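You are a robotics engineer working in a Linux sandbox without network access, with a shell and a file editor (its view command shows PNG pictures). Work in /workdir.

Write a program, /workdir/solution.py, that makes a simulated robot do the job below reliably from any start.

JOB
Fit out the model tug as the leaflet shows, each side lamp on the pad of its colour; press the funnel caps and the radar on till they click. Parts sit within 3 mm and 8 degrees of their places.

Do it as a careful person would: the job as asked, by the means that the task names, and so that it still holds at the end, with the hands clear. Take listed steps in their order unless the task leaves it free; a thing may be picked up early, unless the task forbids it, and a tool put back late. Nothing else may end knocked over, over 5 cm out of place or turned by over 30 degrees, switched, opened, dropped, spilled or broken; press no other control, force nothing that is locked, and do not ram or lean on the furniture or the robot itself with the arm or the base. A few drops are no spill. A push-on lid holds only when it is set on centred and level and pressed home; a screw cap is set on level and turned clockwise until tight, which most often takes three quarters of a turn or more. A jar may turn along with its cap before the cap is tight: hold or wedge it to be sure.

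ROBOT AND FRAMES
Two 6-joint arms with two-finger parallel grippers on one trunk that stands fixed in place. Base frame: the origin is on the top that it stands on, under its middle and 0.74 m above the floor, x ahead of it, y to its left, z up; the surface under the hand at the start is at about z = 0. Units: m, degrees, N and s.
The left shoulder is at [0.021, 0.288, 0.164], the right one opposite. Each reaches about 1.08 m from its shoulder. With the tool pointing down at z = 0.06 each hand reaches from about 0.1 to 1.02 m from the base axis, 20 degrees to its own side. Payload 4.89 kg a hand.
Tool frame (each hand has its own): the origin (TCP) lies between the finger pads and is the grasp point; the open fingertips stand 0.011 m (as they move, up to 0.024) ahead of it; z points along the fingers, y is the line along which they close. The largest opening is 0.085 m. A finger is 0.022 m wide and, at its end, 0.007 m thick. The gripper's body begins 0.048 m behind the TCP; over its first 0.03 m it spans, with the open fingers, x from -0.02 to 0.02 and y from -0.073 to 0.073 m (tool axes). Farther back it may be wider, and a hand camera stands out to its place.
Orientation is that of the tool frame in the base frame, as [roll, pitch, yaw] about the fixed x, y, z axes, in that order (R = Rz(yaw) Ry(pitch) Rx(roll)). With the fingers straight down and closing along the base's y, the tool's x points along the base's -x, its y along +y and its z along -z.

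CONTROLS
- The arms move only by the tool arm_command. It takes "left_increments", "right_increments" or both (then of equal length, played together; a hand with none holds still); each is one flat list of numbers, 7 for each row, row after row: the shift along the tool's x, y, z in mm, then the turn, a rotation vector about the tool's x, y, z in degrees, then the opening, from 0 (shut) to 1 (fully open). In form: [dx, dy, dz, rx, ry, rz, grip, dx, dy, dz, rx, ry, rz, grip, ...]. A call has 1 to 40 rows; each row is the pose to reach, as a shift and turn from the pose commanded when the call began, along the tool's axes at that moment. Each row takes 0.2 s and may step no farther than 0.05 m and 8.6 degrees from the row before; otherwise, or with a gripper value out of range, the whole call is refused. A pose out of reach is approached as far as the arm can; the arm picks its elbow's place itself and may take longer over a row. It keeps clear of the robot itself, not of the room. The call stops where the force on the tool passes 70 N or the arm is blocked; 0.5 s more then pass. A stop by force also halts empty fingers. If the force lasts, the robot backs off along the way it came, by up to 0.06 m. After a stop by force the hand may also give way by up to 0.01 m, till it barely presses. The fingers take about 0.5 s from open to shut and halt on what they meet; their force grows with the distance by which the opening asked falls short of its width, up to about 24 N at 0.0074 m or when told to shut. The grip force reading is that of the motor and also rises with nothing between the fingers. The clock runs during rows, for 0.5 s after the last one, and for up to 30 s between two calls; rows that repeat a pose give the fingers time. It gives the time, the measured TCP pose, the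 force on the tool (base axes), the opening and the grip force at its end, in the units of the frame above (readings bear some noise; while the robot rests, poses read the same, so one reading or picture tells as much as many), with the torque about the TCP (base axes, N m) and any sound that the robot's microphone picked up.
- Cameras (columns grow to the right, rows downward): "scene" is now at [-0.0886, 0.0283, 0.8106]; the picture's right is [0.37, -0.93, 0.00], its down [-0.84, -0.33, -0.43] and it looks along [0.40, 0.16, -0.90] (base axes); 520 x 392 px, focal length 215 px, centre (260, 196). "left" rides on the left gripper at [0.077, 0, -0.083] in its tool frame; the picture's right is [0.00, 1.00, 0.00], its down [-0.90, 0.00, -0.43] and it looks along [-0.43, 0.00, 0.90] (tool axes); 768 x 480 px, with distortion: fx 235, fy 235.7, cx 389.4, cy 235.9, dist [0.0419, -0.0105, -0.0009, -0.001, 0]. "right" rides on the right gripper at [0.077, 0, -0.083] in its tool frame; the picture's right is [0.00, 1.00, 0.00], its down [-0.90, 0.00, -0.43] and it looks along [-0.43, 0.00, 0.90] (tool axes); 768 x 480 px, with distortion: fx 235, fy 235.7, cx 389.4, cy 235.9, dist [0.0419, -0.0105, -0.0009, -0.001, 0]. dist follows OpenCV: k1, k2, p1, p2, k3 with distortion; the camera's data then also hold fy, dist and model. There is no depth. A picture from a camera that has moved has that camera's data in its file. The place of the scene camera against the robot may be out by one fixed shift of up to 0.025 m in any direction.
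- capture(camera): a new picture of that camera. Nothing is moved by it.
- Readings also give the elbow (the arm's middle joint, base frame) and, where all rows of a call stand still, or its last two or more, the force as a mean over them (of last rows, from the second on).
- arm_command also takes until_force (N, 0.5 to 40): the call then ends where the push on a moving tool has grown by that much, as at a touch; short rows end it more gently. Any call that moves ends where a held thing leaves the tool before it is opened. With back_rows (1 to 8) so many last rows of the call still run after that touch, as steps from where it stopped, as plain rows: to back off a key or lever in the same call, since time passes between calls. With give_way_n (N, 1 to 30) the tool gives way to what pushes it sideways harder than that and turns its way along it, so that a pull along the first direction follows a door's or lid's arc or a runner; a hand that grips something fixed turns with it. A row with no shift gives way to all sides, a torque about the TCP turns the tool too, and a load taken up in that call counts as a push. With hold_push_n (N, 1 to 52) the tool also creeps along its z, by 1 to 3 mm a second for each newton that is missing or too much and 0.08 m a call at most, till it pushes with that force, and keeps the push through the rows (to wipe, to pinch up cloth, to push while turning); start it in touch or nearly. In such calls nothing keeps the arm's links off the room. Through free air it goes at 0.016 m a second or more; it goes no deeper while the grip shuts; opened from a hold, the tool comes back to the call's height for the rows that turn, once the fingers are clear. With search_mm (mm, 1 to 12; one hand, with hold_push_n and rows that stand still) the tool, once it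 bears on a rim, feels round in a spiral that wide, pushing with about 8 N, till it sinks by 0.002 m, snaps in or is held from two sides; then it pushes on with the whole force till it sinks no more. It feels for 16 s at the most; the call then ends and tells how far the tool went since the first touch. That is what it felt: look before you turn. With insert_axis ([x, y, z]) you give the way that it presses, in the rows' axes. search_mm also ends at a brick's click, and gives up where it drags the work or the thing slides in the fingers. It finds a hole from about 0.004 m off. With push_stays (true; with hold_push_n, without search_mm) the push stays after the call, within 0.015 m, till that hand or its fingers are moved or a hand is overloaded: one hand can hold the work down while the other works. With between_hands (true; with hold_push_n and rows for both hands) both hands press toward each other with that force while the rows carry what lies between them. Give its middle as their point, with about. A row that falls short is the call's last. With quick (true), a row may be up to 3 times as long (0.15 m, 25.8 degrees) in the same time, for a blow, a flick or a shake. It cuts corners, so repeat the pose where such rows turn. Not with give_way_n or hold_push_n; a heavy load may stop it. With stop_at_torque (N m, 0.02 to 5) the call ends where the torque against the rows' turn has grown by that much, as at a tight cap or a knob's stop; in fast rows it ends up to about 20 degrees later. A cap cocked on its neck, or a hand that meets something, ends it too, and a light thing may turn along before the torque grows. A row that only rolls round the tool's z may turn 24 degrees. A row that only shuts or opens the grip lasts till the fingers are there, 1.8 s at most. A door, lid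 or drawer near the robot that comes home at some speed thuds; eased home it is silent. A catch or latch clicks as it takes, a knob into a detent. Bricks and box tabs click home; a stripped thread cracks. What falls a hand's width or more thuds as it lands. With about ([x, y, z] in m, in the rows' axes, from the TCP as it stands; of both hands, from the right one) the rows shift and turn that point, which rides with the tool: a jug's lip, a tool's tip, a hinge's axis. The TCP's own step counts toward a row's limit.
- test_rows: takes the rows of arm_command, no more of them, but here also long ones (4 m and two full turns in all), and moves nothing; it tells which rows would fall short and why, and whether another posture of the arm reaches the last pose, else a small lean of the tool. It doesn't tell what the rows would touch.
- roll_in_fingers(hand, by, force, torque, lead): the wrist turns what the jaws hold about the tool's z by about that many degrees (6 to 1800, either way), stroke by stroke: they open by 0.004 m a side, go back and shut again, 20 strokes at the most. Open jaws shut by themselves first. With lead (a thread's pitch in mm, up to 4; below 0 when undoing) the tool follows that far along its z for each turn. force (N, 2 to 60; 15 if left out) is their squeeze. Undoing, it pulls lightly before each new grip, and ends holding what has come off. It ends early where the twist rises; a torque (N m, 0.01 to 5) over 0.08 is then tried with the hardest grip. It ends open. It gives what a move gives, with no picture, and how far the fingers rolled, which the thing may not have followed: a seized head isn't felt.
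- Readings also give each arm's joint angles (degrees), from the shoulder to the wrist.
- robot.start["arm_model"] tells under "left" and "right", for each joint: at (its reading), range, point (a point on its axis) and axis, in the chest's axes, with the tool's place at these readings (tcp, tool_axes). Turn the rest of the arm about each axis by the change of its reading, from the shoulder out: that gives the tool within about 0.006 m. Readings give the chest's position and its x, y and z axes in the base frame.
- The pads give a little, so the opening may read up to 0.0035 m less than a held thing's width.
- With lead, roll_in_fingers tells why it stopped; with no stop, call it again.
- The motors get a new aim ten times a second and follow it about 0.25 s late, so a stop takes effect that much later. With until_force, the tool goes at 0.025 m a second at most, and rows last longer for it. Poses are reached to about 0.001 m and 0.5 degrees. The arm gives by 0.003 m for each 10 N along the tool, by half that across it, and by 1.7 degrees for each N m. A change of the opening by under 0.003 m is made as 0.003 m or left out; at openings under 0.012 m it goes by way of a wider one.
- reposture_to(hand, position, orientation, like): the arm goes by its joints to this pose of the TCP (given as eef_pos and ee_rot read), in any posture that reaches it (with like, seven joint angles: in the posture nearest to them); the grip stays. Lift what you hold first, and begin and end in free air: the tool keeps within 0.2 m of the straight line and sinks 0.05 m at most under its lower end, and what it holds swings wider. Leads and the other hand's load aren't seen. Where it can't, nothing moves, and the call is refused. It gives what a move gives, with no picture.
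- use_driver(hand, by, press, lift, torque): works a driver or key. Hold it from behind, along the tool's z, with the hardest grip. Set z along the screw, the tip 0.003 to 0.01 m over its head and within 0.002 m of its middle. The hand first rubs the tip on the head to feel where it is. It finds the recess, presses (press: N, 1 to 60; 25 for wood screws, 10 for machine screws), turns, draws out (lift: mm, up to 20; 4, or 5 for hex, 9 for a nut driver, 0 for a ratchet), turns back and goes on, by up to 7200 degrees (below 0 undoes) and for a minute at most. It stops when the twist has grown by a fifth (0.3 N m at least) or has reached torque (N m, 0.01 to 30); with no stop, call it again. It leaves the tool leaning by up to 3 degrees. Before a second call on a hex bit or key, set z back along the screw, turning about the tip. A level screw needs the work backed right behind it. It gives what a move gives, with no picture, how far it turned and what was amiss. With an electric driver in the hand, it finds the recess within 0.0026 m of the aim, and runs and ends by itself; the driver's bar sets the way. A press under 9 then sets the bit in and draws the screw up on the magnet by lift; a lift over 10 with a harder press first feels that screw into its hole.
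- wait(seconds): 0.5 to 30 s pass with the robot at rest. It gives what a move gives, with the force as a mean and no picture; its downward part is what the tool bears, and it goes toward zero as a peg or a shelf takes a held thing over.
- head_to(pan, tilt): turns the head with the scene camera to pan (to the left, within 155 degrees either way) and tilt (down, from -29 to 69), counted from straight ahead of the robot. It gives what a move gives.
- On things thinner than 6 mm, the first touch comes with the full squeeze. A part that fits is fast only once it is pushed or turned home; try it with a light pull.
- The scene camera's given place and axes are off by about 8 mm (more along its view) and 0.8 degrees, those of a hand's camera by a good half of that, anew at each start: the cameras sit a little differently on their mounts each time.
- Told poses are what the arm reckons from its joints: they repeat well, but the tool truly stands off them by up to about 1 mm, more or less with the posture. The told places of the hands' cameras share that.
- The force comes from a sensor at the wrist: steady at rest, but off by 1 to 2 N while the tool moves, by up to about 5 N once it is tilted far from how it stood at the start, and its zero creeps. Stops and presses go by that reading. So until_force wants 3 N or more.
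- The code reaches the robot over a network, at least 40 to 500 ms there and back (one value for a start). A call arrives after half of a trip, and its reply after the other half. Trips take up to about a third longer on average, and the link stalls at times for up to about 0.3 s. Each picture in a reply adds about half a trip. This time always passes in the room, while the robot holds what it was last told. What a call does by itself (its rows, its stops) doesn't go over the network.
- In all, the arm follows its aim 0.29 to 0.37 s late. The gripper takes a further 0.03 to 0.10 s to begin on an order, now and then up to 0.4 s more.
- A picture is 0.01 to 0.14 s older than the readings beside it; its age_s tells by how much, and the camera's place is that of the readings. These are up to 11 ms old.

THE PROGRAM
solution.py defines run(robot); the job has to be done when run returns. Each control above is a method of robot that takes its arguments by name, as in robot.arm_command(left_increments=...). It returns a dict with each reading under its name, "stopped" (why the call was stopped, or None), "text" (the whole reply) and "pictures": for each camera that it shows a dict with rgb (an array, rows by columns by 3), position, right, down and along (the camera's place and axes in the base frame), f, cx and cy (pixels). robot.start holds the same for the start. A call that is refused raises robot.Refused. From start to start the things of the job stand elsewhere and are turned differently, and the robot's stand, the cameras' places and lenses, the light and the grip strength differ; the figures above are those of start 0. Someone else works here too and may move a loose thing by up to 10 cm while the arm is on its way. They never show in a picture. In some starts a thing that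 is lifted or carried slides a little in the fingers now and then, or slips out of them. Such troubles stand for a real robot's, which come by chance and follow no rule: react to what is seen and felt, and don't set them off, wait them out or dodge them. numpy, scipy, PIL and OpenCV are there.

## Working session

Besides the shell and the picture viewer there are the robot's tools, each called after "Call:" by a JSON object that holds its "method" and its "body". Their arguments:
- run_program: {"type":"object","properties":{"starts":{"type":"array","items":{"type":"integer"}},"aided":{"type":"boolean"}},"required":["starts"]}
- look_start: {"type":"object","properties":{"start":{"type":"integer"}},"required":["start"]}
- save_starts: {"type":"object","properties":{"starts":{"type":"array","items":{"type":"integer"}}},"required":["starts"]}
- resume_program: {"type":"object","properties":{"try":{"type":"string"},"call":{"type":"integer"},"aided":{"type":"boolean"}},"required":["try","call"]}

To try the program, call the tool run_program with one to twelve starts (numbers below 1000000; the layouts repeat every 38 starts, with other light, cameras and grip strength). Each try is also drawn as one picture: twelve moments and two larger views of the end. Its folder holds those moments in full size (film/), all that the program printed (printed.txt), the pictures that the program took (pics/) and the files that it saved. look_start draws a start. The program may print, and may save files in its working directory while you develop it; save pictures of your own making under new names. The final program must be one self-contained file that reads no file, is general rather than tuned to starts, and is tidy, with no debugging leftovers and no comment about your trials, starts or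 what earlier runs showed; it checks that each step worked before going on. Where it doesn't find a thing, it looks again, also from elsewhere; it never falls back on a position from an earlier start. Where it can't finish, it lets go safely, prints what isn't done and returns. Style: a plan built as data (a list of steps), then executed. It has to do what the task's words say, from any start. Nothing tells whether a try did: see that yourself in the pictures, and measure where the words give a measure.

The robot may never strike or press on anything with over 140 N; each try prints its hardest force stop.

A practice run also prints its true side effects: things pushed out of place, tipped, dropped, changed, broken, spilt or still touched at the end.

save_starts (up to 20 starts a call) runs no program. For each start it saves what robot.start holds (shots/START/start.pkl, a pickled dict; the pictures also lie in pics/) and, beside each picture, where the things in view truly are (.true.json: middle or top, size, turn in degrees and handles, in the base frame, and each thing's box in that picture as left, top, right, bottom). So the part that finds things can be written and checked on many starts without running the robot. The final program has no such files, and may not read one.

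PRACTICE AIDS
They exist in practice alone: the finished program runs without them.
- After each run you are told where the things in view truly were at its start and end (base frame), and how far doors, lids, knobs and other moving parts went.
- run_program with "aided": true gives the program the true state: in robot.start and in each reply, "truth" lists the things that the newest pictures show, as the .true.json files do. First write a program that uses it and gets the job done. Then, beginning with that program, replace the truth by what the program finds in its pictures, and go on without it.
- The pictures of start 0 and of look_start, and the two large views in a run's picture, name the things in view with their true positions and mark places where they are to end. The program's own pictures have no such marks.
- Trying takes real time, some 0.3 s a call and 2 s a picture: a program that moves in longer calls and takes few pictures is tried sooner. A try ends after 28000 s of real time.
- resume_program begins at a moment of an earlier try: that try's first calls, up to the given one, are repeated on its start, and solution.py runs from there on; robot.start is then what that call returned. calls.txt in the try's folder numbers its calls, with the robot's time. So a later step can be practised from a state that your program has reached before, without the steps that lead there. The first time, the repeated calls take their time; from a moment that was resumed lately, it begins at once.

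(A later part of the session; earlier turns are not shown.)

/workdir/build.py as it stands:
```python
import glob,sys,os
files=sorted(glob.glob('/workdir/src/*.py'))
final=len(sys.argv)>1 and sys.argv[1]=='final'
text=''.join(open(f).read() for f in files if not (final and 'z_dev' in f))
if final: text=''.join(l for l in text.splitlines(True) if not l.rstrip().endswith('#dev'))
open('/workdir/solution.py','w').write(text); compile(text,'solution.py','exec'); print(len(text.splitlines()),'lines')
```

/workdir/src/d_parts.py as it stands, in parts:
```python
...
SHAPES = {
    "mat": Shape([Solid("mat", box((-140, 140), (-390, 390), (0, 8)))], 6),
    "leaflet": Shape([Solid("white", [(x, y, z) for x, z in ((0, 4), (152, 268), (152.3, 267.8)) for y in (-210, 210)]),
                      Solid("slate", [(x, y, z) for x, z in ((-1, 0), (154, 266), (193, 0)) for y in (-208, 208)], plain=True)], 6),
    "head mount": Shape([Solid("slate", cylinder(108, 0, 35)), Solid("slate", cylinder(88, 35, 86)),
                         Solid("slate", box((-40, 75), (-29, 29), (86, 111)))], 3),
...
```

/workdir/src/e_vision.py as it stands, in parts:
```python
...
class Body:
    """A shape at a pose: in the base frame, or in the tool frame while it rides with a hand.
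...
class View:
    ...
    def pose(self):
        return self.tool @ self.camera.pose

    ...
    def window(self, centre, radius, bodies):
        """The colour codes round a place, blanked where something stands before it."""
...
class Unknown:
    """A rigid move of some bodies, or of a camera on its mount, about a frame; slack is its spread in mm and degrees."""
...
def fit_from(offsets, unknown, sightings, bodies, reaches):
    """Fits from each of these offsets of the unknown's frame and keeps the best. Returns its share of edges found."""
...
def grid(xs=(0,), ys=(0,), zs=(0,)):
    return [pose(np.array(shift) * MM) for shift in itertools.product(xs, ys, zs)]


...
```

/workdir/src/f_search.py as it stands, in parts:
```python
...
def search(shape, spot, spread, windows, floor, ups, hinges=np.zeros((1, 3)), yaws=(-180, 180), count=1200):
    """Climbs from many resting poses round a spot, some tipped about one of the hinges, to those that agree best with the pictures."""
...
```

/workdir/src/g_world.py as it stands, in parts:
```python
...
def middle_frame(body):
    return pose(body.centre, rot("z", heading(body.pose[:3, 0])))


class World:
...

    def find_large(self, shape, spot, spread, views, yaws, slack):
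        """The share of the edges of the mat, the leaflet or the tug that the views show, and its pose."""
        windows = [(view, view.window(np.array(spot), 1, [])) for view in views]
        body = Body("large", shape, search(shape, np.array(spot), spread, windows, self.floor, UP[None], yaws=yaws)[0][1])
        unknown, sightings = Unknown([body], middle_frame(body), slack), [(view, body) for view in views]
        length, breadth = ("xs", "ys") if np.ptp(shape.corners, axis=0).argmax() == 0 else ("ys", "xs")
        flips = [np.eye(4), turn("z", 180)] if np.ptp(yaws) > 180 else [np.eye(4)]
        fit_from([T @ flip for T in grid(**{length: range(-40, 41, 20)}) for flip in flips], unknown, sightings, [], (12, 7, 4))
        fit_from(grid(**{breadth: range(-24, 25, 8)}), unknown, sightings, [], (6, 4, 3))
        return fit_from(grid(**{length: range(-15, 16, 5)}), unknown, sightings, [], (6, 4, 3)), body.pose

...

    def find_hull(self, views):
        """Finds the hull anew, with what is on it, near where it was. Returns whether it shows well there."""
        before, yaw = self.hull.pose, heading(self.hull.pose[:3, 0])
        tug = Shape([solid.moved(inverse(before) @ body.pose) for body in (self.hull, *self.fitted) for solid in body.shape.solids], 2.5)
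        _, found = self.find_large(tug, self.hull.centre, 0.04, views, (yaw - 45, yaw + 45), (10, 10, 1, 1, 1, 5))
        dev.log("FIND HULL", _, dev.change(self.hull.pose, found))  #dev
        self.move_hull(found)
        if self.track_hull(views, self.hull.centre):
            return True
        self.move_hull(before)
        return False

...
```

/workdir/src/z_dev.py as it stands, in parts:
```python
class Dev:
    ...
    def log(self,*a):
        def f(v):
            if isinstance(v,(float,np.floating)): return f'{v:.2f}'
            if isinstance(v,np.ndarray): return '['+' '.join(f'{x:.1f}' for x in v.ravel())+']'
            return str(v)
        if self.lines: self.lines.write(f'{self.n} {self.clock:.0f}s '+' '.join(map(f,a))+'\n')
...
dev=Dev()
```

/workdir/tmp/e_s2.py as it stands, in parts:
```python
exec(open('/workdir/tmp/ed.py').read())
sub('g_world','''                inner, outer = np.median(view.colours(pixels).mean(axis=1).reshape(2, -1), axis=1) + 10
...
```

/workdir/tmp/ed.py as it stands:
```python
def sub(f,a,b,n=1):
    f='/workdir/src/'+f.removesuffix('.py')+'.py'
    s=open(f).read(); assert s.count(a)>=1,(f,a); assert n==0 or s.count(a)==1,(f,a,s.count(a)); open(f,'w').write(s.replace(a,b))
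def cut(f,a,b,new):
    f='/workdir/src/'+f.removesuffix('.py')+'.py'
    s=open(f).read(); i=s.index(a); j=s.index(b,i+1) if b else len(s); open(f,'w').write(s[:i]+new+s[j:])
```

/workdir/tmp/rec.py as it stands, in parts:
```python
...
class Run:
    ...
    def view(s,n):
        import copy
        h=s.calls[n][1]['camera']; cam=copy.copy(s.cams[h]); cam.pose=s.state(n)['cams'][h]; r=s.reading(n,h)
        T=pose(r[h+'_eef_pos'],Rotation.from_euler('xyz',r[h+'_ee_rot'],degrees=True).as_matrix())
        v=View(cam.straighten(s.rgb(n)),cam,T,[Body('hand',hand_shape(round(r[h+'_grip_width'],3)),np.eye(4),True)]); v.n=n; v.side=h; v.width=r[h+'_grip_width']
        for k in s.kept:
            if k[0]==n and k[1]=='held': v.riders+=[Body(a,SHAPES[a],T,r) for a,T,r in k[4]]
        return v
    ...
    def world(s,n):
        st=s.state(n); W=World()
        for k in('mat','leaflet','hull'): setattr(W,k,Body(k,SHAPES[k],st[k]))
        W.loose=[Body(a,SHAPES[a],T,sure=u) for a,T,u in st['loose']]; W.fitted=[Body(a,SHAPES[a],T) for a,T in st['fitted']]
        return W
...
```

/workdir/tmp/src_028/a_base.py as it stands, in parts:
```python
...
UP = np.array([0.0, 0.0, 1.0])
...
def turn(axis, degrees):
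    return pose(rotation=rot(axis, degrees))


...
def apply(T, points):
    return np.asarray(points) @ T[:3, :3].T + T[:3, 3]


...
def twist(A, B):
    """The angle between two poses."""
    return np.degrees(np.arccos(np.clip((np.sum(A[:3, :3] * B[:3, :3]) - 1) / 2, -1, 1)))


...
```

```bash
cd /workdir && export OMP_NUM_THREADS=1 && cat > tmp/e_hull.py <<'EOF'
exec(open('/workdir/tmp/ed.py').read())
cut('g_world','    def find_large(','    def find_hull(','''    def find_large(self, shape, spot, spread, views, yaws, slack, earlier):
        """The share of the edges of the mat, the leaflet or the tug that the views show, and its pose. Any earlier find competes."""
        windows = [(view, view.window(np.array(spot), 1, [])) for view in views]
        finds = [search(shape, np.array(spot), spread, windows, self.floor, UP[None], yaws=yaws)[0] for _ in range(6)]
        length, breadth = ("xs", "ys") if np.ptp(shape.corners, axis=0).argmax() == 0 else ("ys", "xs")
        flips = [np.eye(4), turn("z", 180)] if np.ptp(yaws) > 180 else [np.eye(4)]

        def refined(T):
            body = Body("large", shape, T)
            unknown, sightings = Unknown([body], middle_frame(body), slack), [(view, body) for view in views]
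            fit_from([shift @ flip for shift in grid(**{length: range(-40, 41, 20)}) for flip in flips], unknown, sightings, [], (12, 7, 4))
            fit_from(grid(**{breadth: range(-24, 25, 8)}), unknown, sightings, [], (6, 4, 3))
            return fit_from(grid(**{length: range(-15, 16, 5)}), unknown, sightings, [], (6, 4, 3)), body.pose

        poses = [max(finds, key=lambda find: find[0])[1]] + ([earlier.pose] if earlier else [])
        return max(map(refined, poses), key=lambda option: option[0])

    def find_room(self, views):
        """Finds the mat, the leaflet behind it and the hull. Returns whether all three show well."""
        def found(name, spot, spread, yaws, slack, earlier):
            share, T = self.find_large(SHAPES[name], spot, spread, views, yaws, slack, earlier)
            return Body(name, SHAPES[name], T, mark=0.8 * share, sure=True)

        mat, self.mat = self.mat, None
        self.mat = found("mat", (0.32, 0, 0), 0.06, (-15, 15), (10, 10, 0.02, 0.002, 0.002, 3), mat)
        self.leaflet = found("leaflet", apply(self.mat.pose, (0.27, 0, 0)), 0.03, (-15, 15), (10, 10, 0.1, 0.02, 0.3, 3), self.leaflet)
        self.hull = found("hull", self.mat.centre - (0.05, 0, 0), 0.08, (-180, 180), (10, 10, 2, 2, 2, 5), self.hull)
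        dev.log('room', self.mat.mark, self.leaflet.mark, self.hull.mark)  #dev
        return min(body.mark for body in (self.mat, self.leaflet, self.hull)) > 0.056

''')
sub('g_world','(yaw - 45, yaw + 45), (10, 10, 1, 1, 1, 5))','(yaw - 45, yaw + 45), (10, 10, 1, 1, 1, 5), self.hull)')
EOF
python3 tmp/e_hull.py && python3 build.py && cat tmp/lib.py && cat > tmp/h2.py <<'EOF'
exec(open('/workdir/tmp/rec.py').read())
for d in sys.argv[1:]:
    R=Run(d+'/'); n0=R.states[0]['n']; ns=[n for n in range(1,n0+1) if R.calls[n][0]=='capture']; A=[R.view(n) for n in ns]; V=A[:2]+A[2::2]; O=R.world(n0)
    W=World(); out=[]; t=time.time()
    for views in (A[:2],V):
        W.find_room(views)
        out.append(' '.join('%s %.2f %.1fmm %.1fdeg'%(k,getattr(W,k).mark,1000*np.linalg.norm(getattr(W,k).centre-getattr(O,k).centre),twist(getattr(W,k).pose,getattr(O,k).pose)) for k in('mat','leaflet','hull')))
    print(d[-3:],' | '.join(out),'%.0fs'%(time.time()-t),flush=True)
EOF
python3 tmp/h2.py 033_start325 033_start314 033_start319 026_start278
```

```text
2245 lines
import glob,pickle,time,sys,os
SRC=['a_base','b_kin','c_paints','c_shapes','d_hand','d_parts','e_vision']+sorted(os.path.basename(f)[:-3] for f in glob.glob('/workdir/src/[f-z]_*.py'))
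for _f in SRC: exec(compile(open(f'/workdir/src/{_f}.py').read(),f'/workdir/src/{_f}.py','exec'))
np.set_printoptions(precision=2,suppress=True,linewidth=200)
STARTS=[39,42,44,45,48,51,53,55,60,61,64,66,68,69,70,75]
MOUNT0=pose([.0767,0,-.0829],Rotation.from_matrix([[0,-0.9026,-0.4305],[1,0,0],[0,-0.4305,0.9026]]).as_matrix())
def mount_err(c):
    d=inverse(MOUNT0)@c.pose; return np.r_[d[:3,3]*1000,np.degrees(rotvec(d[:3,:3]))]
def draw(view,bodies,others=(),scale=3,box=None,reach=None,gamma=.75):
    O=[(b,view.outline(b,list(bodies)+list(others))) for b in bodies]
    if box is None:
        uv=np.vstack([view.camera.project(apply(view.seen(b),b.shape.corners)) for b in bodies]); c=(uv.min(0)+uv.max(0))/2; r=(uv.max(0)-uv.min(0)).max()/2+5
        box=(c[0]-r,c[1]-r,c[0]+r,c[1]+r)
    if scale>30: scale=scale/(box[2]-box[0])
    size=(round((box[2]-box[0])*scale),round((box[3]-box[1])*scale))
    im=cv2.warpAffine((255*(view.rgb/255.)**gamma).astype('u1'),np.array([[scale,0,-box[0]*scale],[0,scale,-box[1]*scale]],float),size,flags=cv2.INTER_CUBIC)
    for b,o in O:
        for p in (o[1]-box[:2])*scale: cv2.circle(im,tuple(int(v) for v in (p*16).round()),10,(255,0,255),-1,cv2.LINE_AA,4)
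        if reach:
            m=view.find_edges(b,list(bodies)+list(others),reach)
            for p,w in zip((m[1]-box[:2])*scale,m[3]):
                if w>.2: cv2.circle(im,tuple(int(v) for v in (p*16).round()),8,(0,255,255),-1,cv2.LINE_AA,4)
    return im
def sheet(ims,cols,fn):
    h=max(i.shape[0] for i in ims); w=max(i.shape[1] for i in ims)
    S=np.zeros((h*-(-len(ims)//cols),w*cols,3),'u1')
    for k,i in enumerate(ims): S[k//cols*h:k//cols*h+i.shape[0],k%cols*w:k%cols*w+i.shape[1]]=i
    cv2.imwrite(fn,S[...,::-1])
View.rgb=property(lambda v:np.clip(v.image/16,0,255).astype('u1'))
def load(n,cal=None):
    A=pickle.load(open(f'/workdir/data/s{n}.pkl','rb')); V={}; M={}
    for h in ('left','right'):
        cam=Camera([p for p in A if p['hand']==h][0],np.eye(4)); cam.pose=cal[n,h] if cal else MOUNT0.copy()
        V[h]=[]
        for p in A:
            if p['hand']==h:
                v=View(cam.straighten(p['rgb']),cam,pose(p['tcp'],p['R']),[Body('hand',hand_shape(round(p['width'],3)),np.eye(4),True)]); v.tag=p['tag']; v.told=np.array(p['position']); v.width=p['width']; v.side=h; V[h].append(v)
    return V,M,pickle.load(open(f'/workdir/data/t{n}.pkl','rb'))
def ortho(v,T,xs,ys,z,res=.25):
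    X,Y=np.meshgrid(np.arange(*xs,res),np.arange(ys[1],ys[0],-res)); P=np.stack([X,Y,X*0+z],-1)*MM
    uv=v.camera.project(apply(inverse(v.pose)@T,P)).astype('f4')
    return cv2.remap(v.rgb,uv,None,cv2.INTER_CUBIC)
NAMES={'tug hull':'hull','wheelhouse roof':'roof','towing winch':'winch','red side lamp':'red lamp','green side lamp':'green lamp','tug project board':'mat'}
def short(n): return NAMES.get(n,'leaflet' if 'leaflet' in n else n)
def all_truth(n):
    import json
    TT=pickle.load(open(f'/workdir/data/t{n}.pkl','rb')) if os.path.exists(f'/workdir/data/t{n}.pkl') else []
    for c in('left','right','scene'):
        for t in json.load(open(f'/workdir/shots/{n%38}/pics/000_{c}.true.json'))['things']:
            if not any(u['name']==t['name'] and np.linalg.norm(np.subtract(u['centre'],t['centre']))<.004 for u in TT): TT.append(t)
    return [dict(t,name=short(t['name'])) for t in TT]
def wire(v,bodies,gamma=.7):
    im=(255*(np.clip(v.rgb,0,255)/255.)**gamma).astype('u1')
    for b in bodies:
        for so in b.shape.solids:
            P=apply(v.seen(b),so.corners)
            if P[:,2].min()>.01: cv2.polylines(im,[cv2.convexHull((v.camera.project(P)*8).astype('i4'))],True,(255,0,255),1,cv2.LINE_AA,3)
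    return im
325 mat 0.22 1.0mm 0.1deg leaflet 0.48 2.1mm 1.7deg hull 0.32 39.0mm 178.1deg | mat 0.23 0.2mm 0.0deg leaflet 0.44 0.8mm 0.4deg hull 0.28 38.5mm 178.1deg 17s
314 mat 0.20 1.3mm 0.2deg leaflet 0.44 2.5mm 1.2deg hull 0.25 3.2mm 9.7deg | mat 0.21 0.1mm 0.0deg leaflet 0.41 0.2mm 0.0deg hull 0.28 0.2mm 0.2deg 15s
319 mat 0.21 2.0mm 0.1deg leaflet 0.49 2.3mm 0.8deg hull 0.25 3.4mm 4.9deg | mat 0.19 0.3mm 0.0deg leaflet 0.44 0.4mm 0.1deg hull 0.29 0.1mm 0.0deg 15s
278 mat 0.21 2.9mm 0.0deg leaflet 0.39 3.2mm 1.0deg hull 0.26 2.2mm 4.6deg | mat 0.22 0.4mm 0.0deg leaflet 0.41 1.0mm 0.1deg hull 0.25 0.5mm 0.6deg 15s
```

```bash
cd /workdir && export OMP_NUM_THREADS=1 && timeout 560 python3 tmp/h2.py $(cd runs; ls -d 033_start3{15,16,17,18,20,21,22,23,24} 027_start* 026_start2{79,80,81,82,83,84,87} 022_start251 023_start269) | cut -c1-200
```

```text
251 mat 0.19 0.7mm 0.1deg leaflet 0.47 3.7mm 1.7deg hull 0.25 4.1mm 13.0deg | mat 0.22 0.1mm 0.0deg leaflet 0.44 0.5mm 0.1deg hull 0.29 0.3mm 0.2deg 16s
269 mat 0.21 1.9mm 0.1deg leaflet 0.44 2.3mm 1.5deg hull 0.26 2.0mm 6.9deg | mat 0.20 0.4mm 0.0deg leaflet 0.45 1.4mm 0.3deg hull 0.28 0.2mm 0.1deg 15s
279 mat 0.27 1.6mm 0.1deg leaflet 0.47 1.5mm 1.3deg hull 0.32 1.8mm 2.8deg | mat 0.24 0.1mm 0.0deg leaflet 0.44 0.2mm 0.0deg hull 0.26 0.2mm 0.1deg 16s
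280 mat 0.25 0.4mm 0.1deg leaflet 0.46 2.8mm 1.0deg hull 0.31 1.9mm 1.8deg | mat 0.24 0.3mm 0.0deg leaflet 0.42 0.2mm 0.1deg hull 0.28 0.2mm 0.1deg 17s
281 mat 0.22 0.8mm 0.0deg leaflet 0.47 3.0mm 1.3deg hull 0.25 4.0mm 6.5deg | mat 0.22 0.2mm 0.0deg leaflet 0.45 0.6mm 0.2deg hull 0.27 0.1mm 0.0deg 18s
282 mat 0.20 0.3mm 0.1deg leaflet 0.45 3.0mm 0.9deg hull 0.31 2.5mm 2.7deg | mat 0.21 0.1mm 0.0deg leaflet 0.42 0.4mm 0.2deg hull 0.27 0.1mm 0.1deg 18s
283 mat 0.20 1.1mm 0.1deg leaflet 0.43 2.2mm 1.2deg hull 0.29 1.9mm 5.1deg | mat 0.23 0.1mm 0.0deg leaflet 0.42 0.3mm 0.1deg hull 0.25 0.3mm 0.2deg 18s
284 mat 0.23 0.7mm 0.1deg leaflet 0.44 2.6mm 0.9deg hull 0.32 1.7mm 1.8deg | mat 0.21 0.2mm 0.1deg leaflet 0.37 0.1mm 0.0deg hull 0.28 0.4mm 0.3deg 17s
287 mat 0.19 0.8mm 0.0deg leaflet 0.46 2.0mm 0.7deg hull 0.28 2.2mm 1.6deg | mat 0.19 0.2mm 0.0deg leaflet 0.41 0.1mm 0.0deg hull 0.25 0.1mm 0.1deg 17s
290 mat 0.26 0.9mm 0.0deg leaflet 0.49 3.3mm 1.7deg hull 0.30 1.8mm 2.3deg | mat 0.27 0.2mm 0.0deg leaflet 0.44 0.1mm 0.0deg hull 0.28 0.3mm 0.3deg 18s
291 mat 0.20 0.7mm 0.0deg leaflet 0.36 3.1mm 1.7deg hull 0.28 2.7mm 3.4deg | mat 0.25 0.1mm 0.0deg leaflet 0.42 0.4mm 0.0deg hull 0.27 0.2mm 0.1deg 16s
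292 mat 0.21 1.3mm 0.0deg leaflet 0.47 1.3mm 0.6deg hull 0.29 1.1mm 2.3deg | mat 0.20 0.6mm 0.0deg leaflet 0.48 0.1mm 0.1deg hull 0.26 0.2mm 0.0deg 17s
293 mat 0.21 0.5mm 0.0deg leaflet 0.46 3.2mm 1.5deg hull 0.29 1.8mm 1.1deg | mat 0.23 0.1mm 0.0deg leaflet 0.39 0.3mm 0.2deg hull 0.25 0.5mm 0.1deg 18s
294 mat 0.22 1.0mm 0.0deg leaflet 0.42 1.6mm 0.7deg hull 0.28 3.0mm 4.7deg | mat 0.25 0.3mm 0.0deg leaflet 0.38 0.2mm 0.0deg hull 0.28 0.3mm 0.2deg 18s
295 mat 0.24 1.3mm 0.0deg leaflet 0.48 2.7mm 1.2deg hull 0.32 2.1mm 2.9deg | mat 0.22 0.3mm 0.0deg leaflet 0.41 0.0mm 0.0deg hull 0.28 0.3mm 0.5deg 18s
296 mat 0.27 0.8mm 0.1deg leaflet 0.46 2.1mm 1.1deg hull 0.29 2.9mm 0.2deg | mat 0.27 0.1mm 0.0deg leaflet 0.45 0.2mm 0.1deg hull 0.29 0.1mm 0.1deg 17s
297 mat 0.23 1.1mm 0.1deg leaflet 0.48 2.4mm 1.8deg hull 0.28 3.2mm 1.7deg | mat 0.25 0.3mm 0.0deg leaflet 0.44 0.3mm 0.1deg hull 0.28 0.3mm 0.1deg 18s
298 mat 0.23 2.0mm 0.0deg leaflet 0.48 1.5mm 0.8deg hull 0.28 1.9mm 3.1deg | mat 0.23 0.5mm 0.0deg leaflet 0.46 0.2mm 0.1deg hull 0.28 0.3mm 0.1deg 17s
299 mat 0.23 1.9mm 0.1deg leaflet 0.41 9.8mm 2.1deg hull 0.28 1.4mm 2.3deg | mat 0.21 0.3mm 0.0deg leaflet 0.41 10.2mm 3.1deg hull 0.26 0.2mm 0.2deg 20s
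300 mat 0.25 1.1mm 0.1deg leaflet 0.48 1.5mm 0.9deg hull 0.30 1.4mm 3.4deg | mat 0.24 0.2mm 0.0deg leaflet 0.47 0.2mm 0.1deg hull 0.27 0.5mm 0.3deg 19s
301 mat 0.28 0.8mm 0.0deg leaflet 0.46 3.0mm 1.8deg hull 0.31 1.5mm 1.7deg | mat 0.27 0.2mm 0.0deg leaflet 0.40 0.3mm 0.2deg hull 0.27 0.1mm 0.3deg 19s
315 mat 0.27 1.4mm 0.0deg leaflet 0.49 2.5mm 1.5deg hull 0.28 2.8mm 3.2deg | mat 0.26 0.5mm 0.0deg leaflet 0.47 0.1mm 0.0deg hull 0.27 0.7mm 1.2deg 16s
316 mat 0.27 1.4mm 0.0deg leaflet 0.44 2.6mm 1.5deg hull 0.28 2.5mm 7.5deg | mat 0.30 0.1mm 0.0deg leaflet 0.43 0.3mm 0.1deg hull 0.27 0.2mm 0.0deg 18s
317 mat 0.24 0.8mm 0.1deg leaflet 0.45 1.7mm 0.9deg hull 0.30 1.7mm 2.2deg | mat 0.25 0.4mm 0.0deg leaflet 0.44 0.1mm 0.1deg hull 0.29 0.4mm 0.3deg 19s
318 mat 0.24 0.7mm 0.0deg leaflet 0.46 1.9mm 1.1deg hull 0.29 1.3mm 1.8deg | mat 0.23 0.9mm 0.0deg leaflet 0.46 0.3mm 0.2deg hull 0.28 0.2mm 0.0deg 19s
320 mat 0.23 1.3mm 0.1deg leaflet 0.42 0.9mm 0.8deg hull 0.31 2.4mm 3.1deg | mat 0.19 0.2mm 0.0deg leaflet 0.39 0.2mm 0.1deg hull 0.26 0.3mm 0.6deg 18s
321 mat 0.20 1.1mm 0.1deg leaflet 0.41 2.8mm 1.5deg hull 0.29 2.0mm 4.8deg | mat 0.20 0.1mm 0.0deg leaflet 0.42 0.2mm 0.1deg hull 0.27 0.3mm 0.1deg 19s
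322 mat 0.21 0.2mm 0.0deg leaflet 0.42 2.9mm 1.3deg hull 0.30 2.3mm 1.7deg | mat 0.20 0.2mm 0.0deg leaflet 0.41 0.1mm 0.1deg hull 0.28 0.4mm 0.1deg 21s
323 mat 0.22 1.6mm 0.1deg leaflet 0.45 3.2mm 1.8deg hull 0.28 2.7mm 5.4deg | mat 0.22 0.2mm 0.0deg leaflet 0.46 0.2mm 0.0deg hull 0.29 0.1mm 0.1deg 20s
```

```bash
cd /workdir && python3 build.py final && python3 tmp/unused.py; grep -n -i -E "dev\b|dev\.|debug|trial|start [0-9]|open\(|pickle|truth" solution.py | head; awk 'length>140' solution.py | head; wc -l solution.py; cp solution.py tmp/solution_034.py; head -40 solution.py
```

```text
2113 lines
once: ['run']
likeness_table {'row'}
attrs never read set()
2113 Counter({120: 74, 130: 53, 140: 2})
[]
2113 solution.py
"""Fits out the model tug.

The hands' cameras survey the table, and shape models of the kit are fitted to their pictures. The steps of PLAN are then
carried out in turn: a part is stood up or fetched out if need be, taken, lined up with its pegs by eye, set on by feel,
checked by eye and, if it has to click, pressed home. Lengths are in metres and angles in degrees unless noted.
"""
import copy
import heapq
import itertools
from dataclasses import dataclass, field, replace
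from functools import cached_property, lru_cache

import cv2
import numpy as np
from scipy import ndimage
from scipy.spatial import ConvexHull, cKDTree
from scipy.spatial.transform import Rotation

MM = 0.001
UP = np.array([0.0, 0.0, 1.0])


# ---------------------------------------------------------------- poses (4 x 4 matrices)

def pose(position=(0, 0, 0), rotation=np.eye(3)):
    T = np.eye(4)
    T[:3, :3], T[:3, 3] = rotation, position
    return T


def rot(axis, degrees):
    """The turn about the x, y or z axis."""
    c, s = np.cos(np.radians(degrees)), np.sin(np.radians(degrees))
    return np.array({"x": [[1, 0, 0], [0, c, -s], [0, s, c]],
                     "y": [[c, 0, s], [0, 1, 0], [-s, 0, c]],
                     "z": [[c, -s, 0], [s, c, 0], [0, 0, 1]]}[axis], float)


def turn(axis, degrees):
    return pose(rotation=rot(axis, degrees))
```

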